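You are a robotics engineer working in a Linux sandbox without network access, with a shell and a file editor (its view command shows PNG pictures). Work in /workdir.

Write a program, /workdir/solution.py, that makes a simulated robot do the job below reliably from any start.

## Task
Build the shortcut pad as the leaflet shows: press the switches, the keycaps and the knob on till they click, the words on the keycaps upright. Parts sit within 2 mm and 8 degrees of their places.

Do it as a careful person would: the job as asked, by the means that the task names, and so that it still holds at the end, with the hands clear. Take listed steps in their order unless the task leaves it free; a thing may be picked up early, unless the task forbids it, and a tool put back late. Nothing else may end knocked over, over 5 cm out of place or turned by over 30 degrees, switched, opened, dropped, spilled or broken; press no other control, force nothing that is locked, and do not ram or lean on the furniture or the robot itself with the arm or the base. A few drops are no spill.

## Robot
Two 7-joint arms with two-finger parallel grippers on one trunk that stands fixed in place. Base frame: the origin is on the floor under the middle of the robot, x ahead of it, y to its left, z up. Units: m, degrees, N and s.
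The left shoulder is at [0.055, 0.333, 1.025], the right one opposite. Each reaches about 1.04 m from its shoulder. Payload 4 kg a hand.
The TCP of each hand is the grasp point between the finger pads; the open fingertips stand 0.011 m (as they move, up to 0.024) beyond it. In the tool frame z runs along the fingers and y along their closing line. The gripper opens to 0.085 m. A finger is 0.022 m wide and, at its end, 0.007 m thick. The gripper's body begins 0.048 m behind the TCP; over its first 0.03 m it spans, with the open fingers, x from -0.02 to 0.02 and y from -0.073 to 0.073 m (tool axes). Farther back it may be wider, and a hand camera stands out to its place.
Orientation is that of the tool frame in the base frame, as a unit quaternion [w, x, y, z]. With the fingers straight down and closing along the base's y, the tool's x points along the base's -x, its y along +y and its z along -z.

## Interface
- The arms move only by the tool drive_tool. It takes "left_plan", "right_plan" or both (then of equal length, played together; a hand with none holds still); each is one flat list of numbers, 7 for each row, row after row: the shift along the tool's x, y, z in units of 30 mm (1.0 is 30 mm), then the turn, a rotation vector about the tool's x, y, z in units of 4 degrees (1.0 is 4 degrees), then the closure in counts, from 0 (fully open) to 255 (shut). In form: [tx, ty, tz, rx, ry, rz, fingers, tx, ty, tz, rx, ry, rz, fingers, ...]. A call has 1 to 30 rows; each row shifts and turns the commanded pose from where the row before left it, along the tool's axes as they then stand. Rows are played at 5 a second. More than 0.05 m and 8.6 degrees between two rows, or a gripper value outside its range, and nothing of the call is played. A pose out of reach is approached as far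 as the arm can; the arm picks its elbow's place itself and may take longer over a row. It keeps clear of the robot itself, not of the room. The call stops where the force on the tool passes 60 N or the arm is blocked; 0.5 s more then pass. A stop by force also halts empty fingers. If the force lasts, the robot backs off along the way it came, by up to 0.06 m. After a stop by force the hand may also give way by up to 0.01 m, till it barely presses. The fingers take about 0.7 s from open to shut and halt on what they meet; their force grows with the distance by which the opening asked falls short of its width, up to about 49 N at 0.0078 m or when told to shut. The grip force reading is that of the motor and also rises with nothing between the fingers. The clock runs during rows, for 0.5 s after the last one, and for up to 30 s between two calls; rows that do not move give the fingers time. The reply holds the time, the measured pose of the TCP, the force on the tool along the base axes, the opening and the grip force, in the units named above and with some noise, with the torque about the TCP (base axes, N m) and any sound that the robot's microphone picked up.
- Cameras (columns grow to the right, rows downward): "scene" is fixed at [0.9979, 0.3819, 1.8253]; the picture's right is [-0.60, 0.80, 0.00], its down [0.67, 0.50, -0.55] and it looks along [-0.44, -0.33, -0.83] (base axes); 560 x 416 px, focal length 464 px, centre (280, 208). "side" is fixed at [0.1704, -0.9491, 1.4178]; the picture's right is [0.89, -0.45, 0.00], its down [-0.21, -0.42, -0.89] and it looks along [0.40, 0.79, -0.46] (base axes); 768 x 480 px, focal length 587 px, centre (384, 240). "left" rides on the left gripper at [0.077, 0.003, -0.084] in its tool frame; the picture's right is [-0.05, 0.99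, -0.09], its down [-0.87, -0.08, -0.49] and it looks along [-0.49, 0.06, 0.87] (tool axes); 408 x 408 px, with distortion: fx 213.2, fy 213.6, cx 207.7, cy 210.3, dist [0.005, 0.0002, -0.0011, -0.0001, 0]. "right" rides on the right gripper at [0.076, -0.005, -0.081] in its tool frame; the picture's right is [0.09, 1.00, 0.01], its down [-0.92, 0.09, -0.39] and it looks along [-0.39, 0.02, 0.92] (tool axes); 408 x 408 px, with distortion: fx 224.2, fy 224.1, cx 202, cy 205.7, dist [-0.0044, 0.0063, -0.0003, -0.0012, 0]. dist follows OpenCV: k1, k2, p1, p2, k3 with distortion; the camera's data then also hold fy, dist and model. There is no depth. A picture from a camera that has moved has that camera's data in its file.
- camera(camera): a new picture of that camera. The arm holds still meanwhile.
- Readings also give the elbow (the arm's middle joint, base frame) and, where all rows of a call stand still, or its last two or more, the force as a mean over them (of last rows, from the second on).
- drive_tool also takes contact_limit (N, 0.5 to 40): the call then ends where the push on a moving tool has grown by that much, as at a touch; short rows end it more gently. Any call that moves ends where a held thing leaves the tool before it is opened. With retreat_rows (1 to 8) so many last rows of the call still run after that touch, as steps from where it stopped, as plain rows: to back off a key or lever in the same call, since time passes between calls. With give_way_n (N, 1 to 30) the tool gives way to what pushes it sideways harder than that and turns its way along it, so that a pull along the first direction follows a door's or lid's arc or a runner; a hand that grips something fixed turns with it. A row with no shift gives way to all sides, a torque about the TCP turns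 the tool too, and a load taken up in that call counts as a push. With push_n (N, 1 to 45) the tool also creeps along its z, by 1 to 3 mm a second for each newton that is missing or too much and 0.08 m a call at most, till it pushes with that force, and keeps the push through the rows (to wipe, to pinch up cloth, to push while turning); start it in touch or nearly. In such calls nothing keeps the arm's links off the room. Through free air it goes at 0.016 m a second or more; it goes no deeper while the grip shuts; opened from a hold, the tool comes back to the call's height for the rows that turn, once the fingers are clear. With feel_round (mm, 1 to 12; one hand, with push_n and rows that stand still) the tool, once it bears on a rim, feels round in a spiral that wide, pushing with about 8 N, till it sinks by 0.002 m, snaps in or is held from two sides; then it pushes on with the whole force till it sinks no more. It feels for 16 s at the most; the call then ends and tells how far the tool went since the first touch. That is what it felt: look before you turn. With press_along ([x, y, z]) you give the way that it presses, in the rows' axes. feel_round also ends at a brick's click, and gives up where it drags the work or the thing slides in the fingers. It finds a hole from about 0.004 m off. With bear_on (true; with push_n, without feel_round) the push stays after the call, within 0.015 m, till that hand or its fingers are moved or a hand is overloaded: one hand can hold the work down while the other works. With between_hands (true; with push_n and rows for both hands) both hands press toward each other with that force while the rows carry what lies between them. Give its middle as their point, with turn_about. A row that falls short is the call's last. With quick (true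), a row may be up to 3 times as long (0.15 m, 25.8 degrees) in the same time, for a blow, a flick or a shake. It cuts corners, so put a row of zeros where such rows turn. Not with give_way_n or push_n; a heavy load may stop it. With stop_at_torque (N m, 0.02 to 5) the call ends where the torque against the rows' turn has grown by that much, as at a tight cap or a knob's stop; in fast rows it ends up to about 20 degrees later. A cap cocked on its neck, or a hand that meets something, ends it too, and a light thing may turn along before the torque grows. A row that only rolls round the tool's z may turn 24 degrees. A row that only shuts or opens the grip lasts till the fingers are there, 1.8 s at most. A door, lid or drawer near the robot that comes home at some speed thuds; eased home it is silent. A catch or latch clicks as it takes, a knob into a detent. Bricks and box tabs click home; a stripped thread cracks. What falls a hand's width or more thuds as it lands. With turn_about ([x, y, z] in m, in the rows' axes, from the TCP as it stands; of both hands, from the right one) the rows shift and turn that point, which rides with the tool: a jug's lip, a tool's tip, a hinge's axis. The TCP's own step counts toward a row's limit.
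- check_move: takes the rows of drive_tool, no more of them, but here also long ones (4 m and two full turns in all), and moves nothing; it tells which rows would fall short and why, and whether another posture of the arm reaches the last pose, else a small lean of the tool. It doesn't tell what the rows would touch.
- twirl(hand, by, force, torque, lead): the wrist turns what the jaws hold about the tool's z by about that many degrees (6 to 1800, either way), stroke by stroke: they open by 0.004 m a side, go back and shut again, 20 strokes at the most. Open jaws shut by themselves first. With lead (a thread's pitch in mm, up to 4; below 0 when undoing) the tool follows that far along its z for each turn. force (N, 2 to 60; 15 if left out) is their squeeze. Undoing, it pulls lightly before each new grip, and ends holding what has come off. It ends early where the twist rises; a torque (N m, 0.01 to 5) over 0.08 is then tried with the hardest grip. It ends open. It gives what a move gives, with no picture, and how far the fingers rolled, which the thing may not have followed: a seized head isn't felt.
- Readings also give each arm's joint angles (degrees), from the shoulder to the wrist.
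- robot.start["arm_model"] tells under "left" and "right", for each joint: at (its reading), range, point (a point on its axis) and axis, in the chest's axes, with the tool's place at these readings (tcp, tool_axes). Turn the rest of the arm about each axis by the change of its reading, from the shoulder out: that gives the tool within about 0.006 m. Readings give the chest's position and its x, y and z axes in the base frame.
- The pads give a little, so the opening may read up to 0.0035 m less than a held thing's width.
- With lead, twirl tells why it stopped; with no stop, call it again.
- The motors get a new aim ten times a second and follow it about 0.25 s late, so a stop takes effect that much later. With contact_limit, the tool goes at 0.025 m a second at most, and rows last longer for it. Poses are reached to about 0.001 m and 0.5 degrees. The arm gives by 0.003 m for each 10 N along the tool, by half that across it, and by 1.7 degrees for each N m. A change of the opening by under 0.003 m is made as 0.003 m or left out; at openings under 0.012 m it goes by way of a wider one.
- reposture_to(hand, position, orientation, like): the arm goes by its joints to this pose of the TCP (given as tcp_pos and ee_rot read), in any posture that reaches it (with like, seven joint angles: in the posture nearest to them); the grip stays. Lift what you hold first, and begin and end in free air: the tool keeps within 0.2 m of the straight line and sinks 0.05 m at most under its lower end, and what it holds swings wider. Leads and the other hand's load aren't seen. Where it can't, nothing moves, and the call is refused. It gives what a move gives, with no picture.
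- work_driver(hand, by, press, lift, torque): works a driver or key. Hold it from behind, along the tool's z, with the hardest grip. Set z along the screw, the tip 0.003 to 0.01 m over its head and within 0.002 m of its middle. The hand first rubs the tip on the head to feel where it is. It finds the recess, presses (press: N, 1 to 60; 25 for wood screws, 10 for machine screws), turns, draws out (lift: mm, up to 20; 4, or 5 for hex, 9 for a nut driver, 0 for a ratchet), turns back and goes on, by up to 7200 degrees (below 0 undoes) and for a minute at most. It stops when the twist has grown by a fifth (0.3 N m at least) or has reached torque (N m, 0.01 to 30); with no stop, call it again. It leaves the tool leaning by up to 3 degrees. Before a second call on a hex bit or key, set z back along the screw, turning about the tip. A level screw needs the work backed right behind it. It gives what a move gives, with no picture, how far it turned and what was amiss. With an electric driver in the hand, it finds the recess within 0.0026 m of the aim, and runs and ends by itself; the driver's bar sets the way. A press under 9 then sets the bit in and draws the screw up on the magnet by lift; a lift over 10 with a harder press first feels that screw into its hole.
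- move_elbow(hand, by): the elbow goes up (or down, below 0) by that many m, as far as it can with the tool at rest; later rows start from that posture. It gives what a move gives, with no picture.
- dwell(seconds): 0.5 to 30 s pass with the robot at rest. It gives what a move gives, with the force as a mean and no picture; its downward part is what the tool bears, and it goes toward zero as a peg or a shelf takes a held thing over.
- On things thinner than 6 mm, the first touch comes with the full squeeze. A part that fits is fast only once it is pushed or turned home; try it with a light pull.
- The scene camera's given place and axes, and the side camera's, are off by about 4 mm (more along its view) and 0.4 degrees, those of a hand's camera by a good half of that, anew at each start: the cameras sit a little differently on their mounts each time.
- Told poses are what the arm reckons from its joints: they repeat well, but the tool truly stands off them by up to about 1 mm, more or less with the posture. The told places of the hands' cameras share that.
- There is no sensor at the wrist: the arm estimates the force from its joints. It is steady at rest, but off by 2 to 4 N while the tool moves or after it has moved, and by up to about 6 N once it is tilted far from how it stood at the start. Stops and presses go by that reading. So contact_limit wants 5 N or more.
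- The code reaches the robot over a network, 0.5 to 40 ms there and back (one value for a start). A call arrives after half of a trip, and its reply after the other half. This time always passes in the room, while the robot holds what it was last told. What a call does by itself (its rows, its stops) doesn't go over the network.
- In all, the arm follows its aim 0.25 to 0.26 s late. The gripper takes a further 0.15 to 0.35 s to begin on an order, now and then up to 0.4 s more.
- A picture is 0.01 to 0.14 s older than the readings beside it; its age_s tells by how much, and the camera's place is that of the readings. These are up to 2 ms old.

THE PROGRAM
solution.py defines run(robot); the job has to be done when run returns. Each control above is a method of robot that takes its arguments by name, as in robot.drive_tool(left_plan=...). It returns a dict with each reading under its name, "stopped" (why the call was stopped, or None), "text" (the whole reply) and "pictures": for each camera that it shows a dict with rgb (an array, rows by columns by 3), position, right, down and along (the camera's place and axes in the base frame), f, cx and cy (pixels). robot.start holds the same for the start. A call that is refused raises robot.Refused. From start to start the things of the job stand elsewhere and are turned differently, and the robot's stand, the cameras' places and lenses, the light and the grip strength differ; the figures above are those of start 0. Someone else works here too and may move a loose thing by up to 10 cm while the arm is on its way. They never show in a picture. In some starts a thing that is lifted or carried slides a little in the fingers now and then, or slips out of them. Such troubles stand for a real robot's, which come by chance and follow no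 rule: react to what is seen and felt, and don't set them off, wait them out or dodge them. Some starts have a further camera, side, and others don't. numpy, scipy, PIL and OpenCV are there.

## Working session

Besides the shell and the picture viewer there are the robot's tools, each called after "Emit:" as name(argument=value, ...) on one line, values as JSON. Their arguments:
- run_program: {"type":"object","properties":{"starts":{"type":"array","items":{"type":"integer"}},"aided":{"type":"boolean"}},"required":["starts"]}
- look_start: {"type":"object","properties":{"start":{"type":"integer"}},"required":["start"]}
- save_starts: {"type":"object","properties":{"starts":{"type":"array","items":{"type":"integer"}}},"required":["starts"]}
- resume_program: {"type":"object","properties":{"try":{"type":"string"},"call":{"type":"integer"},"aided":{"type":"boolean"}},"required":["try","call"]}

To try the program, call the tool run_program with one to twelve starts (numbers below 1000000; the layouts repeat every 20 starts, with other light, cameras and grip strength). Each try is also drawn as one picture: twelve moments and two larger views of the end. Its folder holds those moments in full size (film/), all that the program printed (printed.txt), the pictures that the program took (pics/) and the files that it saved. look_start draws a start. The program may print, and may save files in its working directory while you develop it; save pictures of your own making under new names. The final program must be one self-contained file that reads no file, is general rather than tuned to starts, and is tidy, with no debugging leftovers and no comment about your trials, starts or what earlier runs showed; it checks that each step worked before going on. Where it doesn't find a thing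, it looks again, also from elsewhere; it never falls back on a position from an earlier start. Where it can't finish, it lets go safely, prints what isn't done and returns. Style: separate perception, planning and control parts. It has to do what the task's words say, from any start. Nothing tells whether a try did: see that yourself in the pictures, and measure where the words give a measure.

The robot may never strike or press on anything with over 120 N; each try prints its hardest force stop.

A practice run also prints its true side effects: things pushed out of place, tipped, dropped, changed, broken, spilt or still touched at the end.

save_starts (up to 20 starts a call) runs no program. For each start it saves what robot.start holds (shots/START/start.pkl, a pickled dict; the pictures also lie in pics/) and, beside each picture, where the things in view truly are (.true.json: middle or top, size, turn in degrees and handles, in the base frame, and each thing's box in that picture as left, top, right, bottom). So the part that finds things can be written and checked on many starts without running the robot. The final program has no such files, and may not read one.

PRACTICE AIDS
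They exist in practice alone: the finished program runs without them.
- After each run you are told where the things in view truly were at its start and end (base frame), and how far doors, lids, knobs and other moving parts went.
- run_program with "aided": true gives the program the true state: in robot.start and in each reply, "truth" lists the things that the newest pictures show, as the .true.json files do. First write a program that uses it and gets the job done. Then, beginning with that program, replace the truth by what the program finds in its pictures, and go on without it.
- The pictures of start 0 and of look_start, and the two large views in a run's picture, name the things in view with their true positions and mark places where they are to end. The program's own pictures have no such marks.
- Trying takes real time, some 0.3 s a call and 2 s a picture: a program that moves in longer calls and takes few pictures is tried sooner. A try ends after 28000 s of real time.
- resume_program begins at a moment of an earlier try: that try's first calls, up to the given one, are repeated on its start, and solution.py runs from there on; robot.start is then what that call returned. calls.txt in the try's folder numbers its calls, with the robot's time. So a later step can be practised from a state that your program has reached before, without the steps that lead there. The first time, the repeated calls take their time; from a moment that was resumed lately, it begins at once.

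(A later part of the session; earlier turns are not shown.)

Emit:
run_program(starts=[8,12,14,16,19,22,23,31,35,37,38,45], aided=true)

```text
start 8: the program ran to its end; ended at 617 s after 419 calls; force stops 0; side effects: none; picture: runs/024_start8/film.png
truly, at the start (base frame, m): shortcut pad case middle [0.573, -0.033, 0.882], turned -72.0 degrees; key switch middle [0.598, -0.182, 0.878], turned 141.0 degrees; key switch middle [0.627, -0.24, 0.878], turned 60.0 degrees; key switch middle [0.594, -0.279, 0.878], turned -174.0 degrees; key switch middle [0.558, -0.208, 0.878], turned 73.0 degrees; key switch middle [0.569, -0.256, 0.878], turned 64.0 degrees; key switch middle [0.543, -0.307, 0.878], turned 179.0 degrees; blue keycap middle [0.594, 0.238, 0.875], turned 106.0 degrees; green keycap middle [0.551, 0.233, 0.875], turned 79.0 degrees; yellow keycap middle [0.623, 0.192, 0.875], turned -19.0 degrees; white keycap middle [0.564, 0.279, 0.875], turned 46.0 degrees; red keycap middle [0.573, 0.179, 0.875], turned -15.0 degrees; purple keycap middle [0.62, 0.298, 0.875], turned -40.0 degrees; volume knob middle [0.592, 0.139, 0.878], turned -152.0 degrees; keycap tray middle [0.595, 0.217, 0.88], turned -83.0 degrees; switch tray middle [0.588, -0.247, 0.88], turned -92.0 degrees
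truly, at the end (base frame, m): shortcut pad case middle [0.583, -0.037, 0.882], turned -72.0 degrees; key switch middle [0.582, 0.025, 0.889], turned 109.0 degrees; key switch middle [0.558, -0.021, 0.889], turned 109.0 degrees; key switch middle [0.593, -0.01, 0.889], turned -162.0 degrees; key switch middle [0.57, -0.056, 0.889], turned 109.0 degrees; key switch middle [0.605, -0.045, 0.889], turned 109.0 degrees; key switch middle [0.546, 0.014, 0.889], turned -162.0 degrees; blue keycap middle [0.582, 0.025, 0.899], turned -72.0 degrees; green keycap middle [0.593, -0.01, 0.899], turned -72.0 degrees; yellow keycap middle [0.605, -0.045, 0.899], turned -72.0 degrees; white keycap middle [0.546, 0.014, 0.899], turned -72.0 degrees; red keycap middle [0.558, -0.021, 0.899], turned -71.0 degrees; purple keycap middle [0.57, -0.056, 0.899], turned -72.0 degrees; volume knob middle [0.601, -0.094, 0.896], turned -164.0 degrees; shortcut pad leaflet middle [0.599, -0.589, 1.008], turned -92.0 degrees

start 12: the program ran to its end; ended at 571 s after 376 calls; force stops 0; side effects: none; picture: runs/024_start12/film.png
truly, at the start (base frame, m): shortcut pad case middle [0.57, -0.243, 0.884], turned -130.0 degrees; key switch middle [0.556, -0.41, 0.881], turned 57.0 degrees; key switch middle [0.526, -0.433, 0.881], turned 7.0 degrees; key switch middle [0.499, -0.495, 0.881], turned 11.0 degrees; key switch middle [0.526, -0.378, 0.881], turned 152.0 degrees; key switch middle [0.485, -0.396, 0.881], turned -122.0 degrees; key switch middle [0.442, -0.483, 0.881], turned 1.0 degrees; blue keycap middle [0.597, -0.005, 0.877], turned 134.0 degrees; green keycap middle [0.659, 0.037, 0.877], turned -32.0 degrees; yellow keycap middle [0.65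, 0.076, 0.877], turned 127.0 degrees; white keycap middle [0.612, 0.038, 0.877], turned -35.0 degrees; red keycap middle [0.603, 0.115, 0.877], turned -56.0 degrees; purple keycap middle [0.636, -0.014, 0.877], turned -67.0 degrees; volume knob middle [0.608, -0.063, 0.88], turned 102.0 degrees; keycap tray middle [0.625, 0.021, 0.882], turned -96.0 degrees; switch tray middle [0.505, -0.436, 0.884], turned -117.0 degrees
truly, at the end (base frame, m): shortcut pad case middle [0.566, -0.245, 0.884], turned -130.0 degrees; key switch middle [0.591, -0.187, 0.891], turned 140.0 degrees; key switch middle [0.619, -0.211, 0.891], turned 50.0 degrees; key switch middle [0.567, -0.215, 0.891], turned -40.0 degrees; key switch middle [0.595, -0.239, 0.891], turned 140.0 degrees; key switch middle [0.572, -0.268, 0.891], turned -40.0 degrees; key switch middle [0.543, -0.244, 0.891], turned -39.0 degrees; blue keycap middle [0.619, -0.211, 0.901], turned -130.0 degrees; green keycap middle [0.595, -0.239, 0.901], turned -130.0 degrees; yellow keycap middle [0.572, -0.268, 0.901], turned -130.0 degrees; white keycap middle [0.591, -0.187, 0.901], turned -130.0 degrees; red keycap middle [0.567, -0.215, 0.901], turned -130.0 degrees; purple keycap middle [0.543, -0.244, 0.901], turned -131.0 degrees; volume knob middle [0.528, -0.291, 0.899], turned 34.0 degrees; switch tray middle [0.505, -0.436, 0.884], turned -116.0 degrees; rechargeable battery middle [0.617, -0.491, 0.893], turned -72.0 degrees

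start 14: the program ran to its end; ended at 566 s after 382 calls; force stops 0; side effects: none; picture: runs/024_start14/film.png
truly, at the start (base frame, m): shortcut pad case middle [0.512, -0.106, 0.881], turned -109.0 degrees; key switch middle [0.524, -0.284, 0.878], turned -80.0 degrees; key switch middle [0.524, -0.32, 0.878], turned -174.0 degrees; key switch middle [0.511, -0.361, 0.878], turned -24.0 degrees; key switch middle [0.471, -0.294, 0.878], turned -166.0 degrees; key switch middle [0.474, -0.349, 0.878], turned 152.0 degrees; key switch middle [0.455, -0.397, 0.878], turned -115.0 degrees; blue keycap middle [0.527, 0.19, 0.875], turned 155.0 degrees; green keycap middle [0.593, 0.222, 0.875], turned -90.0 degrees; yellow keycap middle [0.512, 0.124, 0.875], turned 36.0 degrees; white keycap middle [0.561, 0.157, 0.875], turned -127.0 degrees; red keycap middle [0.547, 0.231, 0.875], turned -133.0 degrees; purple keycap middle [0.551, 0.093, 0.875], turned -103.0 degrees; volume knob middle [0.499, 0.074, 0.878], turned -50.0 degrees; keycap tray middle [0.534, 0.138, 0.881], turned -113.0 degrees; switch tray middle [0.497, -0.332, 0.88], turned -81.0 degrees
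truly, at the end (base frame, m): shortcut pad case middle [0.513, -0.106, 0.881], turned -109.0 degrees; key switch middle [0.538, -0.091, 0.888], turned -20.0 degrees; key switch middle [0.55, -0.056, 0.888], turned -19.0 degrees; key switch middle [0.525, -0.126, 0.888], turned -20.0 degrees; key switch middle [0.49, -0.113, 0.888], turned -109.0 degrees; key switch middle [0.515, -0.044, 0.888], turned -109.0 degrees; key switch middle [0.503, -0.079, 0.888], turned -109.0 degrees; blue keycap middle [0.55, -0.056, 0.898], turned -109.0 degrees; green keycap middle [0.538, -0.091, 0.898], turned -110.0 degrees; yellow keycap middle [0.525, -0.126, 0.898], turned -110.0 degrees; white keycap middle [0.515, -0.044, 0.898], turned -109.0 degrees; red keycap middle [0.503, -0.079, 0.898], turned -109.0 degrees; purple keycap middle [0.49, -0.113, 0.898], turned -110.0 degrees; volume knob middle [0.493, -0.163, 0.896], turned -39.0 degrees; shortcut pad leaflet middle [0.46, -0.67, 0.989], turned -101.0 degrees; switch tray middle [0.497, -0.332, 0.88], turned -81.0 degrees

start 16: the program ran to its end; ended at 754 s after 516 calls; force stops 0; side effects: none; picture: runs/024_start16/film.png
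truly, at the start (base frame, m): shortcut pad case middle [0.644, 0.067, 0.872], turned -85.0 degrees; key switch middle [0.663, -0.1, 0.869], turned -85.0 degrees; key switch middle [0.667, -0.149, 0.869], turned -85.0 degrees; key switch middle [0.671, -0.198, 0.869], turned -85.0 degrees; key switch middle [0.612, -0.104, 0.869], turned -85.0 degrees; key switch middle [0.617, -0.153, 0.869], turned -85.0 degrees; key switch middle [0.621, -0.202, 0.869], turned -85.0 degrees; blue keycap middle [0.573, 0.32, 0.866], turned -77.0 degrees; green keycap middle [0.611, 0.378, 0.866], turned -77.0 degrees; yellow keycap middle [0.583, 0.275, 0.866], turned -77.0 degrees; white keycap middle [0.632, 0.286, 0.866], turned -77.0 degrees; red keycap middle [0.622, 0.332, 0.866], turned -77.0 degrees; purple keycap middle [0.562, 0.366, 0.866], turned -77.0 degrees; volume knob middle [0.621, 0.23, 0.869], turned -77.0 degrees; shortcut pad leaflet middle [0.66, -0.488, 0.995], turned -84.0 degrees; keycap tray middle [0.605, 0.299, 0.872], turned -77.0 degrees
truly, at the end (base frame, m): shortcut pad case middle [0.56, 0.067, 0.872], turned -120.0 degrees; key switch middle [0.606, 0.109, 0.879], turned -120.0 degrees; key switch middle [0.574, 0.128, 0.879], turned 150.0 degrees; key switch middle [0.555, 0.096, 0.879], turned 150.0 degrees; key switch middle [0.587, 0.077, 0.879], turned -30.0 degrees; key switch middle [0.568, 0.045, 0.879], turned -31.0 degrees; key switch middle [0.537, 0.064, 0.879], turned -121.0 degrees; blue keycap middle [0.606, 0.109, 0.889], turned -120.0 degrees; green keycap middle [0.587, 0.077, 0.889], turned -120.0 degrees; yellow keycap middle [0.568, 0.045, 0.889], turned -121.0 degrees; white keycap middle [0.574, 0.128, 0.889],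 turned -120.0 degrees; red keycap middle [0.555, 0.096, 0.889], turned -120.0 degrees; purple keycap middle [0.537, 0.064, 0.889], turned -120.0 degrees; volume knob middle [0.529, 0.015, 0.887], turned -106.0 degrees; shortcut pad leaflet middle [0.66, -0.488, 0.995], turned -84.0 degrees

start 19: the program ran to its end; ended at 757 s after 483 calls; force stops 0; side effects: none; picture: runs/024_start19/film.png
truly, at the start (base frame, m): shortcut pad case middle [0.591, -0.053, 0.87], turned -108.0 degrees; key switch middle [0.615, -0.201, 0.867], turned -44.0 degrees; key switch middle [0.575, -0.292, 0.867], turned -141.0 degrees; key switch middle [0.585, -0.343, 0.867], turned -62.0 degrees; key switch middle [0.548, -0.208, 0.867], turned -27.0 degrees; key switch middle [0.545, -0.254, 0.867], turned -62.0 degrees; key switch middle [0.519, -0.322, 0.867], turned -121.0 degrees; blue keycap middle [0.63, 0.172, 0.863], turned -155.0 degrees; green keycap middle [0.641, 0.287, 0.863], turned 140.0 degrees; yellow keycap middle [0.565, 0.18, 0.863], turned 161.0 degrees; white keycap middle [0.54, 0.287, 0.863], turned 176.0 degrees; red keycap middle [0.633, 0.247, 0.863], turned -136.0 degrees; purple keycap middle [0.579, 0.225, 0.863], turned 174.0 degrees; volume knob middle [0.617, 0.114, 0.866], turned 52.0 degrees; switch tray middle [0.572, -0.27, 0.87], turned -103.0 degrees; rechargeable battery middle [0.697, -0.256, 0.878], turned -139.0 degrees
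truly, at the end (base frame, m): shortcut pad case middle [0.595, -0.055, 0.87], turned -105.0 degrees; key switch middle [0.592, 0.007, 0.877], turned 163.0 degrees; key switch middle [0.628, -0.002, 0.877], turned -105.0 degrees; key switch middle [0.609, -0.074, 0.877], turned -15.0 degrees; key switch middle [0.618, -0.038, 0.877], turned -15.0 degrees; key switch middle [0.583, -0.028, 0.877], turned -105.0 degrees; blue keycap middle [0.628, -0.002, 0.887], turned -105.0 degrees; green keycap middle [0.618, -0.038, 0.887], turned -104.0 degrees; yellow keycap middle [0.609, -0.074, 0.887], turned -105.0 degrees; white keycap middle [0.592, 0.007, 0.887], turned -105.0 degrees; red keycap middle [0.583, -0.028, 0.887], turned -105.0 degrees; purple keycap middle [0.573, -0.064, 0.887], turned -105.0 degrees; volume knob middle [0.579, -0.113, 0.884], turned 94.0 degrees; shortcut pad leaflet middle [0.527, -0.603, 0.985], turned -96.0 degrees; switch tray middle [0.572, -0.27, 0.87], turned -103.0 degrees

start 22: the program ran to its end; ended at 641 s after 449 calls; force stops 0; side effects: none; picture: runs/024_start22/film.png
truly, at the start (base frame, m): shortcut pad case middle [0.627, 0.136, 0.869], turned -76.0 degrees; key switch middle [0.705, -0.019, 0.865], turned -82.0 degrees; key switch middle [0.712, -0.07, 0.865], turned -82.0 degrees; key switch middle [0.72, -0.122, 0.865], turned -82.0 degrees; key switch middle [0.658, -0.026, 0.865], turned -82.0 degrees; key switch middle [0.665, -0.077, 0.865], turned -82.0 degrees; key switch middle [0.672, -0.129, 0.865], turned -82.0 degrees; blue keycap middle [0.566, 0.397, 0.862], turned -76.0 degrees; green keycap middle [0.602, 0.457, 0.862], turned -76.0 degrees; yellow keycap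 middle [0.579, 0.35, 0.862], turned -76.0 degrees; white keycap middle [0.626, 0.362, 0.862], turned -76.0 degrees; red keycap middle [0.614, 0.409, 0.862], turned -76.0 degrees; purple keycap middle [0.554, 0.445, 0.862], turned -76.0 degrees; volume knob middle [0.618, 0.304, 0.865], turned -76.0 degrees; shortcut pad leaflet middle [0.782, -0.414, 0.979], turned -77.0 degrees; keycap tray middle [0.6, 0.375, 0.868], turned -76.0 degrees
truly, at the end (base frame, m): shortcut pad case middle [0.627, 0.133, 0.869], turned -76.0 degrees; key switch middle [0.649, 0.124, 0.876], turned -76.0 degrees; key switch middle [0.594, 0.186, 0.876], turned -76.0 degrees; key switch middle [0.613, 0.115, 0.876], turned -76.0 degrees; key switch middle [0.63, 0.196, 0.876], turned -76.0 degrees; key switch middle [0.639, 0.16, 0.876], turned -75.0 degrees; key switch middle [0.604, 0.151, 0.876], turned -76.0 degrees; blue keycap middle [0.63, 0.196, 0.886], turned -76.0 degrees; green keycap middle [0.639, 0.16, 0.886], turned -75.0 degrees; yellow keycap middle [0.649, 0.124, 0.886], turned -75.0 degrees; white keycap middle [0.594, 0.186, 0.886], turned -76.0 degrees; red keycap middle [0.604, 0.151, 0.886], turned -75.0 degrees; purple keycap middle [0.613, 0.115, 0.886], turned -76.0 degrees; volume knob middle [0.642, 0.075, 0.883], turned -62.0 degrees; keycap tray middle [0.6, 0.375, 0.868], turned -76.0 degrees

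start 23: the program ran to its end; ended at 679 s after 481 calls; force stops 0; side effects: none; picture: runs/024_start23/film.png
truly, at the start (base frame, m): shortcut pad case middle [0.63, -0.137, 0.875], turned -92.0 degrees; key switch middle [0.648, -0.351, 0.872], turned -150.0 degrees; key switch middle [0.639, -0.387, 0.872], turned 34.0 degrees; key switch middle [0.589, -0.43, 0.872], turned -5.0 degrees; key switch middle [0.613, -0.321, 0.872], turned 80.0 degrees; key switch middle [0.589, -0.366, 0.872], turned 48.0 degrees; key switch middle [0.543, -0.398, 0.872], turned -145.0 degrees; blue keycap middle [0.726, 0.174, 0.869], turned -29.0 degrees; green keycap middle [0.661, 0.126, 0.869], turned 46.0 degrees; yellow keycap middle [0.674, 0.081, 0.869], turned 32.0 degrees; white keycap middle [0.714, 0.122, 0.869], turned -67.0 degrees; red keycap middle [0.671, 0.183, 0.869], turned 5.0 degrees; purple keycap middle [0.724, 0.089, 0.869], turned 107.0 degrees; volume knob middle [0.671, 0.015, 0.872], turned -144.0 degrees; switch tray middle [0.612, -0.369, 0.875], turned -123.0 degrees
truly, at the end (base frame, m): shortcut pad case middle [0.721, -0.155, 0.875], turned -94.0 degrees; key switch middle [0.738, -0.17, 0.882], turned 176.0 degrees; key switch middle [0.701, -0.168, 0.882], turned -4.0 degrees; key switch middle [0.704, -0.131, 0.882], turned -94.0 degrees; key switch middle [0.707, -0.094, 0.882], turned 86.0 degrees; key switch middle [0.743, -0.096, 0.882], turned 86.0 degrees; key switch middle [0.741, -0.133, 0.882], turned -94.0 degrees; blue keycap middle [0.743, -0.096, 0.892], turned -93.0 degrees; green keycap middle [0.741, -0.133, 0.892], turned -94.0 degrees; yellow keycap middle [0.738, -0.17, 0.892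], turned -94.0 degrees; white keycap middle [0.707, -0.094, 0.892], turned -93.0 degrees; red keycap middle [0.704, -0.131, 0.892], turned -94.0 degrees; purple keycap middle [0.701, -0.168, 0.892], turned -94.0 degrees; volume knob middle [0.717, -0.215, 0.89], turned -172.0 degrees; switch tray middle [0.612, -0.369, 0.875], turned -123.0 degrees; shortcut pad leaflet middle [0.552, -0.712, 0.983], turned -98.0 degrees

start 31: the program ran to its end; ended at 565 s after 368 calls; force stops 0; side effects: none; picture: runs/024_start31/film.png
truly, at the start (base frame, m): shortcut pad case middle [0.667, -0.127, 0.881], turned -112.0 degrees; key switch middle [0.619, -0.3, 0.878], turned 119.0 degrees; key switch middle [0.629, -0.337, 0.878], turned -145.0 degrees; key switch middle [0.606, -0.375, 0.878], turned -115.0 degrees; key switch middle [0.581, -0.291, 0.878], turned 74.0 degrees; key switch middle [0.571, -0.34, 0.878], turned -4.0 degrees; key switch middle [0.57, -0.371, 0.878], turned -103.0 degrees; blue keycap middle [0.632, 0.158, 0.874], turned 116.0 degrees; green keycap middle [0.629, 0.237, 0.874], turned 144.0 degrees; yellow keycap middle [0.579, 0.246, 0.874], turned -167.0 degrees; white keycap middle [0.664, 0.119, 0.874], turned 149.0 degrees; red keycap middle [0.598, 0.097, 0.874], turned -41.0 degrees; purple keycap middle [0.58, 0.17, 0.874], turned -97.0 degrees; volume knob middle [0.641, 0.082, 0.877], turned 72.0 degrees; switch tray middle [0.6, -0.333, 0.881], turned -107.0 degrees; keycap tray middle [0.626, 0.139, 0.879], turned -78.0 degrees
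truly, at the end (base frame, m): shortcut pad case middle [0.668, -0.127, 0.881], turned -112.0 degrees; key switch middle [0.708, -0.079, 0.888], turned -22.0 degrees; key switch middle [0.694, -0.113, 0.888], turned 158.0 degrees; key switch middle [0.674, -0.065, 0.888], turned -22.0 degrees; key switch middle [0.66, -0.099, 0.888], turned 68.0 degrees; key switch middle [0.68, -0.147, 0.888], turned -112.0 degrees; key switch middle [0.646, -0.133, 0.888], turned 158.0 degrees; blue keycap middle [0.708, -0.079, 0.898], turned -112.0 degrees; green keycap middle [0.694, -0.113, 0.898], turned -112.0 degrees; yellow keycap middle [0.68, -0.147, 0.898], turned -112.0 degrees; white keycap middle [0.674, -0.065, 0.898], turned -112.0 degrees; red keycap middle [0.66, -0.099, 0.898], turned -112.0 degrees; purple keycap middle [0.646, -0.133, 0.898], turned -112.0 degrees; volume knob middle [0.645, -0.183, 0.896], turned 21.0 degrees; shortcut pad leaflet middle [0.554, -0.646, 0.992], turned -94.0 degrees; switch tray middle [0.6, -0.333, 0.881], turned -107.0 degrees

start 35: the program ran to its end; ended at 551 s after 373 calls; force stops 0; side effects: none; picture: runs/024_start35/film.png
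truly, at the start (base frame, m): shortcut pad case middle [0.613, -0.202, 0.88], turned -118.0 degrees; key switch middle [0.565, -0.384, 0.877], turned 168.0 degrees; key switch middle [0.591, -0.421, 0.877], turned -69.0 degrees; key switch middle [0.543, -0.469, 0.877], turned -42.0 degrees; key switch middle [0.511, -0.363, 0.877], turned -40.0 degrees; key switch middle [0.529, -0.392, 0.877], turned -54.0 degrees; key switch middle [0.494, -0.451, 0.877], turned 115.0 degrees; blue keycap middle [0.662, 0.094, 0.874], turned 11.0 degrees; green keycap middle [0.624, 0.084, 0.874], turned 13.0 degrees; yellow keycap middle [0.672, 0.044, 0.874], turned -84.0 degrees; white keycap middle [0.607, 0.011, 0.874], turned -160.0 degrees; red keycap middle [0.644, 0.128, 0.874], turned -149.0 degrees; purple keycap middle [0.642, 0.022, 0.874], turned 30.0 degrees; volume knob middle [0.6, -0.041, 0.877], turned 149.0 degrees; switch tray middle [0.552, -0.414, 0.88], turned -106.0 degrees; rechargeable battery middle [0.674, -0.449, 0.889], turned -91.0 degrees
truly, at the end (base frame, m): shortcut pad case middle [0.702, -0.224, 0.88], turned -120.0 degrees; key switch middle [0.711, -0.246, 0.887], turned 150.0 degrees; key switch middle [0.748, -0.181, 0.887], turned -120.0 degrees; key switch middle [0.716, -0.163, 0.887], turned 150.0 degrees; key switch middle [0.697, -0.195, 0.887], turned -118.0 degrees; key switch middle [0.729, -0.214, 0.887], turned -30.0 degrees; key switch middle [0.679, -0.227, 0.887], turned 150.0 degrees; blue keycap middle [0.748, -0.181, 0.898], turned -120.0 degrees; green keycap middle [0.729, -0.214, 0.898], turned -120.0 degrees; yellow keycap middle [0.711, -0.246, 0.898], turned -120.0 degrees; white keycap middle [0.716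, -0.163, 0.898], turned -120.0 degrees; red keycap middle [0.697, -0.195, 0.898], turned -119.0 degrees; purple keycap middle [0.679, -0.227, 0.898], turned -120.0 degrees; volume knob middle [0.672, -0.277, 0.895], turned 59.0 degrees; switch tray middle [0.552, -0.412, 0.88], turned -106.0 degrees; shortcut pad leaflet middle [0.472, -0.74, 1.003], turned -103.0 degrees
truly, parts that move: hot air gun trigger slides from 0 (shut) to 9 (open) mm: -0 at the start, -0 to -0 on the way, -0 at the end

start 37: the program ran to its end; ended at 543 s after 381 calls; force stops 0; side effects: none; picture: runs/024_start37/film.png
truly, at the start (base frame, m): shortcut pad case middle [0.582, 0.089, 0.868], turned -80.0 degrees; key switch middle [0.647, -0.067, 0.865], turned -84.0 degrees; key switch middle [0.653, -0.116, 0.865], turned -84.0 degrees; key switch middle [0.658, -0.164, 0.865], turned -84.0 degrees; key switch middle [0.601, -0.072, 0.865], turned -84.0 degrees; key switch middle [0.606, -0.121, 0.865], turned -84.0 degrees; key switch middle [0.612, -0.17, 0.865], turned -84.0 degrees; blue keycap middle [0.531, 0.349, 0.861], turned -80.0 degrees; green keycap middle [0.575, 0.406, 0.861], turned -80.0 degrees; yellow keycap middle [0.54, 0.302, 0.861], turned -80.0 degrees; white keycap middle [0.591, 0.311, 0.861], turned -80.0 degrees; red keycap middle [0.583, 0.359, 0.861], turned -80.0 degrees; purple keycap middle [0.523, 0.397, 0.861], turned -80.0 degrees; volume knob middle [0.577, 0.254, 0.864], turned -80.0 degrees; switch tray middle [0.632, -0.118, 0.867], turned -84.0 degrees; keycap tray middle [0.564, 0.326, 0.866], turned -80.0 degrees
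truly, at the end (base frame, m): shortcut pad case middle [0.585, 0.086, 0.868], turned -80.0 degrees; key switch middle [0.593, 0.148, 0.875], turned -80.0 degrees; key switch middle [0.599, 0.112, 0.875], turned -81.0 degrees; key switch middle [0.563, 0.106, 0.875], turned -81.0 degrees; key switch middle [0.605, 0.076, 0.875], turned -80.0 degrees; key switch middle [0.556, 0.142, 0.875], turned -81.0 degrees; key switch middle [0.569, 0.069, 0.875], turned -81.0 degrees; blue keycap middle [0.593, 0.148, 0.885], turned -80.0 degrees; green keycap middle [0.599, 0.112, 0.885], turned -80.0 degrees; yellow keycap middle [0.605, 0.076, 0.885], turned -80.0 degrees; white keycap middle [0.556, 0.142, 0.885], turned -80.0 degrees; red keycap middle [0.563, 0.106, 0.885], turned -80.0 degrees; purple keycap middle [0.569, 0.069, 0.885], turned -80.0 degrees; volume knob middle [0.595, 0.027, 0.883], turned -69.0 degrees; keycap tray middle [0.564, 0.326, 0.866], turned -80.0 degrees

start 38: the program ran to its end; ended at 568 s after 376 calls; force stops 0; side effects: none; picture: runs/024_start38/film.png
truly, at the start (base frame, m): shortcut pad case middle [0.544, -0.004, 0.867], turned -76.0 degrees; key switch middle [0.613, -0.16, 0.864], turned -133.0 degrees; key switch middle [0.624, -0.195, 0.864], turned -11.0 degrees; key switch middle [0.634, -0.25, 0.864], turned -87.0 degrees; key switch middle [0.561, -0.168, 0.864], turned 82.0 degrees; key switch middle [0.545, -0.201, 0.864], turned 25.0 degrees; key switch middle [0.576, -0.258, 0.864], turned -157.0 degrees; blue keycap middle [0.471, 0.267, 0.861], turned -123.0 degrees; green keycap middle [0.537, 0.343, 0.861], turned 124.0 degrees; yellow keycap middle [0.489, 0.313, 0.861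], turned -57.0 degrees; white keycap middle [0.541, 0.285, 0.861], turned -171.0 degrees; red keycap middle [0.537, 0.245, 0.861], turned 111.0 degrees; purple keycap middle [0.475, 0.22, 0.861], turned -54.0 degrees; volume knob middle [0.509, 0.171, 0.864], turned -45.0 degrees; keycap tray middle [0.512, 0.254, 0.866], turned -85.0 degrees; switch tray middle [0.589, -0.21, 0.866], turned -91.0 degrees
truly, at the end (base frame, m): shortcut pad case middle [0.618, 0.026, 0.867], turned -76.0 degrees; key switch middle [0.586, 0.08, 0.874], turned -76.0 degrees; key switch middle [0.595, 0.044, 0.874], turned 14.0 degrees; key switch middle [0.622, 0.089, 0.874], turned -76.0 degrees; key switch middle [0.631, 0.053, 0.874], turned 14.0 degrees; key switch middle [0.639, 0.017, 0.874], turned 14.0 degrees; key switch middle [0.603, 0.008, 0.874], turned -166.0 degrees; blue keycap middle [0.622, 0.089, 0.885], turned -77.0 degrees; green keycap middle [0.631, 0.053, 0.885], turned -76.0 degrees; yellow keycap middle [0.639, 0.017, 0.885], turned -76.0 degrees; white keycap middle [0.586, 0.08, 0.885], turned -77.0 degrees; red keycap middle [0.595, 0.044, 0.885], turned -76.0 degrees; purple keycap middle [0.603, 0.008, 0.885], turned -77.0 degrees; volume knob middle [0.632, -0.032, 0.882], turned -91.0 degrees; shortcut pad leaflet middle [0.641, -0.551, 0.987], turned -79.0 degrees; keycap tray middle [0.512, 0.254, 0.866], turned -85.0 degrees

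start 45: the program ran to its end; ended at 619 s after 425 calls; force stops 0; side effects: none; picture: runs/024_start45/film.png
truly, at the start (base frame, m): shortcut pad case middle [0.68, 0.149, 0.873], turned -81.0 degrees; key switch middle [0.714, -0.014, 0.87], turned -130.0 degrees; key switch middle [0.686, -0.065, 0.87], turned 179.0 degrees; key switch middle [0.693, -0.115, 0.87], turned 57.0 degrees; key switch middle [0.658, -0.041, 0.87], turned 84.0 degrees; key switch middle [0.656, -0.098, 0.87], turned 109.0 degrees; key switch middle [0.657, -0.146, 0.87], turned -75.0 degrees; blue keycap middle [0.576, 0.461, 0.866], turned 131.0 degrees; green keycap middle [0.598, 0.428, 0.866], turned -100.0 degrees; yellow keycap middle [0.656, 0.382, 0.866], turned -31.0 degrees; white keycap middle [0.679, 0.416, 0.866], turned 94.0 degrees; red keycap middle [0.608, 0.333, 0.866], turned -17.0 degrees; purple keycap middle [0.665, 0.467, 0.866], turned -60.0 degrees; volume knob middle [0.631, 0.294, 0.869], turned -102.0 degrees; keycap tray middle [0.641, 0.386, 0.871], turned -80.0 degrees; switch tray middle [0.679, -0.073, 0.873], turned -86.0 degrees
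truly, at the end (base frame, m): shortcut pad case middle [0.683, 0.145, 0.873], turned -81.0 degrees; key switch middle [0.703, 0.134, 0.88], turned -82.0 degrees; key switch middle [0.692, 0.208, 0.88], turned -171.0 degrees; key switch middle [0.655, 0.202, 0.88], turned 98.0 degrees; key switch middle [0.697, 0.171, 0.88], turned 99.0 degrees; key switch middle [0.661, 0.165, 0.88], turned -172.0 degrees; key switch middle [0.666, 0.129, 0.88], turned -81.0 degrees; blue keycap middle [0.692, 0.208, 0.89], turned -81.0 degrees; green keycap middle [0.697, 0.171, 0.89], turned -81.0 degrees; yellow keycap middle [0.703, 0.134, 0.89], turned -81.0 degrees; white keycap middle [0.655, 0.202, 0.89], turned -81.0 degrees; red keycap middle [0.661, 0.165, 0.89], turned -81.0 degrees; purple keycap middle [0.666, 0.129, 0.89], turned -82.0 degrees; volume knob middle [0.691, 0.086, 0.888], turned -65.0 degrees
truly, parts that move: hot air gun trigger slides from 0 (shut) to 9 (open) mm: -0 at the start, -0 to -0 on the way, -0 at the end
```

```bash
cd /workdir; python3 lg.py '024*' 12 | cut -c1-900
```

```text
== /024_start12 R R R Rf R-23 R-23 RR R-8 R8 R R8 Rf R END pics 68 real 877
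   STEP green keycap #49 t339 ; plan R -8 turn 0 seat floor 4.5 cost 1.2+0.1 ; held [ 5.6 28.4] 0.02 ; 7  [-0.4,0.6,9.5] ; 20  [-0.5,0.6,9.3] ; 32  [-0.4,0.1,6.9] snap ; ALERT misfit #51 None 
   STEP knob #65 t534 ; plan R 0 turn 270 seat floor 4.5 cost 0.1+0.0 ; held [-0.2 28.4] 0.0267 ; 7  [-0.6,0.4,4.8] ; 20  [-0.8,0.9,2.1] snap ; ALERT misfit #67 [1.4 0. ] 
== /024_start14 R RRf R R R-8f R L L-8 L L L L Lf END pics 72 real 838
   STEP switch #1 t23 ; !! sag 0.061 0.0 ; 7  [99.5,-17.3,0.3] ; fit_case #6 [512.5,-106.5,883.9,-109.3,100.0,-1.0,-0.2,-0.4,0.1,-0.2,-0.0] [0.96 1.   1.   1.   0.95 0.87] ; survey right False ; wall (-102,-0.068) ; plan R 0 turn 0 seat floor 4.5 cost 0.2+0.0 ; held [ 0.2 31.7] 0.0148 ; 7  [-0.5,-0.2,-4.3] ; 20  [-0.6,-0.6,-5.4] snap 
   STEP switch #15 t99 ; plan R 0 turn 0 seat floor 4.5 cost 0.1+0.0 ; held [-0.4 32.2] 0.0148 ; TROUBLE #15 t111 the part slipped in the fingers ; EXAM #21 0.91 [166,78,-8] 0 ; plan R 0 turn 0 seat floor 4.5 cost 0.1+0.0 ; held [ 0.1 32.1] 0.0152 ; 7  [-0.3,0.1,-1.5] ; 10 F3 [-0.1,-0.2,-5.1]  snap sank 
== /024_start16 R16 Rf R R8R>R35>R8 R-8R R-8f L L L L L L L END pics 110 real 1122
   STEP switch #1 t22 ; 7  [100.9,-17.6,-2.2] ; fit_case #6 [644.1,65.3,876.2,-85.6,100.0,0.8,-3.2,2.2,-0.3,-0.2,0.3] [1. 1. 1. 1. 1. 1.] ; survey right False ; 7  [100.2,-17.9,-0.7] ; fit_case #12 [644.4,66.7,875.5,-85.1,100.0,2.3,2.4,-8.6,-0.0,0.2,-0.2] [1. 1. 1. 1. 1. 1.] ; wall (-84,-0.07) ; plan R 16 turn 270 seat floor 4.5 cost 1.3+0.0 ; held [-7.2 32.7] 0.0148 ; ALERT case moved? #19 ; fit_case #20 [637.4,49.8,876.2,-96.0,100.0,2.3,2.4,-8.6,-0.0,0.2,-0.2] [0.] ; 7  [-0.2,0.0,-4.1] ...
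   STEP switch #27 t166 ; plan R 0 turn 0 seat floor 4.5 cost 0.1+0.0 ; held [ 0.1 32. ] 0.0152 ; 7  [-0.2,-0.1,-4.1] ; 20  [-0.0,-0.3,-5.3] snap ; !! sag 0.053 0.08023754690061266 
   STEP switch #30 t197 ; plan R 8 turn 0 seat floor 4.5 cost 0.3+0.0 ; held [-1.1 32.9] 0.0148 ; TROUBLE #30 t211 the part slipped in the fingers ; EXAM #36 0.90 [55,122,-11] 70 0.63 [-57,28,11] 75 ; EXAM #41 0.87 [56,121,-9] 90 ; plan R 0 turn 315 SHELF floor 3.4 cost 10.3+0.0 ; >> t248 contact ; held [-0.5 30.4] 0.0163 ; 7  [115.1,50.5,2.9] ; EXAM #47 0.97 [55,33,10] 77 0.96 [55,32,10] 77 ; plan R 35 turn 45 SHELF end -35 floor 21.2 cost 7.2+0.0 ...
   STEP switch #57 t348 ; plan R -8 turn 270 seat floor 4.5 cost 0.5+0.0 ; held [ 1.5 33. ] 0.0148 ; TROUBLE #57 t364 the part slipped in the fingers ; EXAM #63 0.83 [74,162,-7] 0 ; EXAM #68 1.00 [74,162,-9] 0 ; plan R 0 turn 0 seat floor 4.5 cost 0.4+0.0 ; held [ 4.2 32.5] 0.0148 ; 7  [-0.2,-0.4,-4.1] ; 20  [-0.3,-0.7,-5.1] snap ; ALERT misfit #71 None 
   STEP switch #73 t425 ; plan R -8 turn 0 seat floor 4.5 cost 0.4+0.0 ; held [ 2.  32.6] 0.0148 ; 7  [-0.3,0.1,-0.8] ; 10 F3 [1.7,0.1,-5.0]  snap sank ; ALERT misfit #75 None 
   STEP blue keycap #77 t463 ; nothing at [ 0.807 -0.212  0.872] #77 ; nothing at [ 0.797 -0.194  0.872] #78 ; survey left False ; plan L 0 turn 270 seat floor 4.5 cost 0.0+0.0 ; held [-0.6 28.2] 0.0201 ; 7  [-0.1,0.2,9.2] ; 20  [-0.3,0.1,8.1] snap 
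   STEP green keycap #91 t535 ; plan L 0 turn 270 seat floor 4.5 cost 0.0+0.0 ; held [ 0.2 27.2] 0.0201 ; 7  [0.5,0.8,9.2] ; 20  [0.5,0.5,8.0] snap ; ALERT misfit #93 None 
   STEP knob #107 t701 ; plan L 0 turn 270 seat floor 4.5 cost 0.0+0.0 ; held [-0.2 28.5] 0.0262 ; 7  [-0.4,0.3,3.6] ; 20  [-0.5,0.6,3.4] ; 32  [-0.2,1.4,-0.9] ; 7  [-0.5,0.8,20.4] ; 20  [-0.5,0.8,20.2] ; 32  [-0.6,0.7,20.0] ; 45  [-0.5,0.5,19.2] snap 
== /024_start19 R R R Rf R-8 R-23f L L L-8 LL12>LL12>LL24>L8 L L L8 END pics 107 real 1075
   STEP switch #1 t23 ; !! sag 0.060 0.0 ; 7  [99.2,-18.0,-4.9] ; fit_case #6 [591.6,-53.2,872.8,-107.6,100.0,-1.3,2.0,4.9,0.1,0.0,0.3] [1.   1.   1.   1.   1.   0.99] ; survey right False ; wall (-96,-0.056) ; plan R 0 turn 0 seat floor 4.5 cost 0.1+0.0 ; held [ 0.5 32.8] 0.0151 ; 7  [-0.4,-0.1,-5.4] snap 
   STEP white keycap #53 t406 ; plan L 0 turn 270 seat floor 4.5 cost 0.2+8.0 ; >> t424 contact ; grip 0.0 of 22.1 high 7.9/6.8 ; TROUBLE #53 t428 the fingers got no good grip ; EXAM #59 0.96 [-312,-144,-9] 0 0.96 [-312,-144,-9] 0 ; plan L 12 turn 225 SHELF floor 5.5 cost 1.8+8.0 ; DRAW [0.5 0.9] ; 7  [-250.6,-121.1,-5.1] ; EXAM #65 0.97 [-305,-132,-9] 10 0.97 [-305,-132,-9] 0 ; plan L 0 turn 270 seat floor 4.5 cost 0.2+8.0 ; >> t489 contact ...
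   STEP knob #103 t714 ; plan L 8 turn 270 seat floor 4.5 cost 0.3+0.0 ; held [-1.3 30.7] 0.0269 ; 7  [-0.5,0.3,4.1] ; 20  [-0.2,1.3,3.7] ; 32  [0.3,2.2,3.5] ; 45  [0.8,5.4,-0.6] snap ; ALERT misfit #106 [1.2 0. ] 
== /024_start22 L8L8 L16f L16f R16R16R16 R8f R8 L L L L L L L END pics 82 real 997
   !! sag 0.059 0.0 
   STEP switch #1 t25 ; !! sag 0.073 0.0 ; 7  [99.3,-18.6,-0.2] ; fit_case #6 [627.2,135.5,871.9,-75.7,100.0,0.7,-1.1,0.0,0.1,0.1,-0.1] [1. 1. 1. 1. 1. 1.] ; survey right False ; 7  [99.3,-6.9,1.6] ; fit_case #12 [627.1,135.7,872.0,-75.5,100.0,-1.1,3.4,-4.7,-0.1,0.2,-0.1] [1.   1.   0.   0.98 1.   1.  ] ; wall (-78,-0.102) ; plan L 8 turn 270 seat floor 4.5 cost 0.3+0.0 ; plan L 8 turn 270 seat floor 4.5 cost 0.3+0.0 ; held [-1.1 32.7] 0.0147 ; 7  [-0.5,0.1,-5.4] snap 
   STEP switch #29 t200 ; plan R 16 turn 270 seat floor 4.5 cost 1.0+0.0 ; plan R 16 turn 270 seat floor 4.5 cost 1.0+0.0 ; grip 0.0 of 17.5 high 0.3/1.6 ; TROUBLE #31 t229 the fingers got no good grip ; EXAM #37 1.04 [158,-12,-8] 20 1.03 [157,-12,-8] 19 ; EXAM #42 0.87 [158,-11,-8] 0 ; plan R 16 turn 270 seat floor 4.5 cost 1.0+0.0 ; held [-7.4 33.1] 0.0147 ; 7  [-0.8,-0.1,-4.9] snap 
   STEP blue keycap #52 t337 ; survey left False ; !! sag 0.054 0.0 ; plan L 0 turn 270 seat floor 4.5 cost 0.1+0.0 ; held [ 0.5 27.8] 0.02 ; 7  [0.4,-0.3,9.3] ; 20  [0.5,0.1,9.1] ; 32  [0.6,0.3,8.5] ; 45  [0.4,0.1,6.8] snap 
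   STEP green keycap #64 t406 ; !! sag 0.052 0.0 ; plan L 0 turn 270 seat floor 4.5 cost 0.1+0.0 ; held [ 0.2 28.2] 0.02 ; 7  [-0.4,0.1,9.9] ; 20  [-0.3,0.1,9.7] ; 32  [-0.4,0.0,7.5] snap 
   STEP yellow keycap #67 t440 ; plan L 0 turn 270 seat floor 4.5 cost 0.1+0.0 ; held [ 0.1 28.1] 0.02 ; 7  [-0.0,0.1,9.2] ; 20  [0.0,0.1,9.1] ; 32  [-0.1,0.3,8.3] ; 45  [-0.2,0.3,6.7] snap ; !! sag 0.050 0.5398864780503434 
   STEP purple keycap #76 t550 ; plan L 0 turn 270 seat floor 4.5 cost 0.1+0.0 ; held [-0.  27.3] 0.02 ; 7  [0.7,-0.5,9.0] ; 20  [0.6,-0.3,8.9] ; 32  [0.7,-0.2,8.5] ; 45  [0.5,-0.4,7.4] snap ; !! sag 0.050 0.4122953805618575 
   STEP knob #79 t589 ; plan L 0 turn 270 seat floor 4.5 cost 0.1+0.0 ; held [ 0.5 29.9] 0.0265 ; 7  [-0.7,-0.3,5.4] ; 20  [-0.2,0.1,4.1] ; 32  [-0.0,1.9,-5.4] ; 7  [-0.7,-0.2,20.4] ; 20  [-0.5,0.0,20.0] ; 32  [-0.1,-0.1,19.2] snap ; ALERT misfit #81 [1.2 0. ] 
== /024_start23 R8 R8 R8f R R R L23 R16>R16>R8 R16>R8 L29L29 L23 R23>R23>R8 R8 END pics 94 real 1049
== /024_start31 R8 R Rf R-8f R R-8f L16 L16 L23 L16 R8R8 R16 R8 END pics 69 real 839
   STEP blue keycap #30 t243 ; nothing at [ 0.588 -0.373  0.88 ] #30 ; survey left False ; 7  [98.7,-7.0,3.3] ; fit_case #36 [666.8,-127.6,883.6,-112.3,100.0,-0.7,-3.9,-2.6,-0.4,-0.2,-0.1] [1.   0.   1.   0.98 1.   1.  ] ; plan L 16 turn 270 seat floor 4.5 cost 1.5+0.0 ; held [-2.9 29.9] 0.02 ; ALERT case moved? #46 ; 7  [-0.4,0.5,9.2] ; 20  [-0.5,0.2,8.2] snap 
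   STEP knob #66 t528 ; plan R 8 turn 270 seat floor 4.5 cost 0.3+0.0 ; held [-1.2 29.3] 0.0268 ; 7  [-0.5,-0.5,4.4] ; 20  [-0.8,-0.6,2.9] snap ; ALERT misfit #68 [1.2 0. ] 
== /024_start35 R8 R8 Rf R-16f R-16f R-8f R23R23 R8 R8 R8 R16 R8 R END pics 69 real 823
== /024_start37 R8 R8f R8f R8f Rf Rf L L L L L L L END pics 66 real 865
   STEP knob #63 t504 ; plan L 0 turn 270 seat floor 4.5 cost 0.1+0.0 ; held [-0.6 29. ] 0.0264 ; 7  [-0.5,-0.1,4.1] ; 20  [-0.5,0.1,3.8] ; 32  [-0.7,0.2,2.8] snap ; ALERT misfit #65 [1.3 0. ] 
== /024_start38 R8f R8f R8 Rf Rf R L8 L L L L L L8f END pics 68 real 899
   STEP blue keycap #32 t232 ; nothing at [ 0.648 -0.253  0.866] #32 ; survey left False ; 7  [99.5,-17.2,0.1] ; fit_case #38 [617.8,26.9,871.0,-76.4,100.0,0.6,-2.4,-0.4,-0.1,-0.2,0.3] [0.98 1.   1.   1.   1.   0.99] ; plan L 8 turn 180 seat floor 4.5 cost 1.5+0.8 ; held [ 6.6 29.6] 0.02 ; 7  [-0.5,0.4,9.4] ; 20  [-0.4,0.4,9.2] ; 32  [-0.4,0.5,9.0] ; 45  [-0.8,0.1,8.0] snap 
   STEP knob #65 t526 ; plan L 8 turn 180 seat floor 4.5 cost 0.3+0.0 ; held [-2.4 30.9] 0.0264 ; 7  [-0.3,0.4,10.6] ; 10 F3 [0.2,0.2,3.8]  sank ; 20  [0.3,0.6,3.6] ; 32  [-0.3,0.6,2.5] snap ; ALERT misfit #67 [1.3 0. ] 
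== /024_start45 L16L16 L8 L16f L16f L16f L-29f L-23 L L L8L12>L8 L-8 L L8 END pics 80 real 993
   STEP switch #1 t23 ; !! sag 0.064 0.0 ; 7  [100.7,-18.8,2.5] ; fit_case #6 [680.7,150.0,876.7,-81.2,100.0,-1.2,-1.8,-2.5,-0.2,0.3,0.0] [0.96 1.   1.   0.91 0.95 0.94] ; survey right False ; 7  [100.2,-8.9,3.9] ; fit_case #12 [679.6,149.7,876.3,-81.2,100.0,-0.7,1.4,-1.3,0.2,0.2,0.0] [0.99 0.   0.   0.   1.   0.98] ; wall (-87,-0.042) ; plan L 16 turn 270 seat floor 4.5 cost 1.0+0.1 ; plan L 16 turn 270 seat floor 4.5 cost 1.0+0.1 ; held [-7.5 32.7] 0.0148 ; 7  [-0.0,0.7,-4.1] ...
   STEP white keycap #55 t412 ; plan L 8 turn 180 seat floor 4.5 cost 0.7+1.7 ; >> t425 contact ; grip 0.0 of 22.1 high 14.8/6.8 ; TROUBLE #55 t429 the fingers got no good grip ; EXAM #61 0.88 [-265,37,-10] 0 0.62 [-321,51,-10] 66 ; plan L 12 turn 225 SHELF floor 4.4 cost 1.8+0.0 ; held [-1.4 30.6] 0.0201 ; 7  [115.3,49.7,0.6] ; EXAM #67 0.84 [56,31,7] 5 0.69 [-55,-17,21] 94 ; plan L 8 turn 90 seat floor 20.0 cost 0.5+0.0 ; held [-1.2 27.5] 0.0201 ...
== s/024_start8 R R Rf R-16 Rf R L L L LL L L L8 END pics 84 real 914
   STEP blue keycap #30 t221 ; nothing at [ 0.642 -0.247  0.88 ] #30 ; survey left False ; 7  [98.9,-16.4,0.3] ; fit_case #36 [574.3,-32.6,884.8,-71.8,100.0,-0.1,-0.2,-0.6,0.2,0.3,-0.0] [0.77 1.   1.   0.97 1.   0.99] ; TROUBLE #36 t266 the views of the case do not agree ; 7  [98.2,-18.3,0.4] ; fit_case #42 [574.4,-32.8,884.9,-72.0,100.0,0.2,-0.1,-0.6,0.1,0.2,0.2] [0.99 1.   1.   1.   1.   1.  ] ; survey left False ; plan L 0 turn 90 seat floor 4.5 cost 0.3+0.2 ; held [ 0.3 27.8] 0.02 ; 7  [0.0,0.2,9.2] ...
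   STEP white keycap #60 t429 ; plan L 0 turn 180 seat floor 4.5 cost 0.2+0.0 ; grip 0.0 of 22.1 high 0.4/6.8 ; TROUBLE #60 t447 the fingers got no good grip ; EXAM #66 0.88 [-246,76,-10] 0 ; EXAM #71 0.92 [-246,76,-10] 9 0.91 [-246,76,-9] 11 ; plan L 0 turn 180 seat floor 4.5 cost 0.2+0.0 ; held [-0.7 27.7] 0.02 ; 7  [0.0,0.7,9.6] ; 20  [0.2,1.0,9.5] ; 32  [0.2,1.0,9.3] ; 45  [2.7,2.1,8.1] snap 
```

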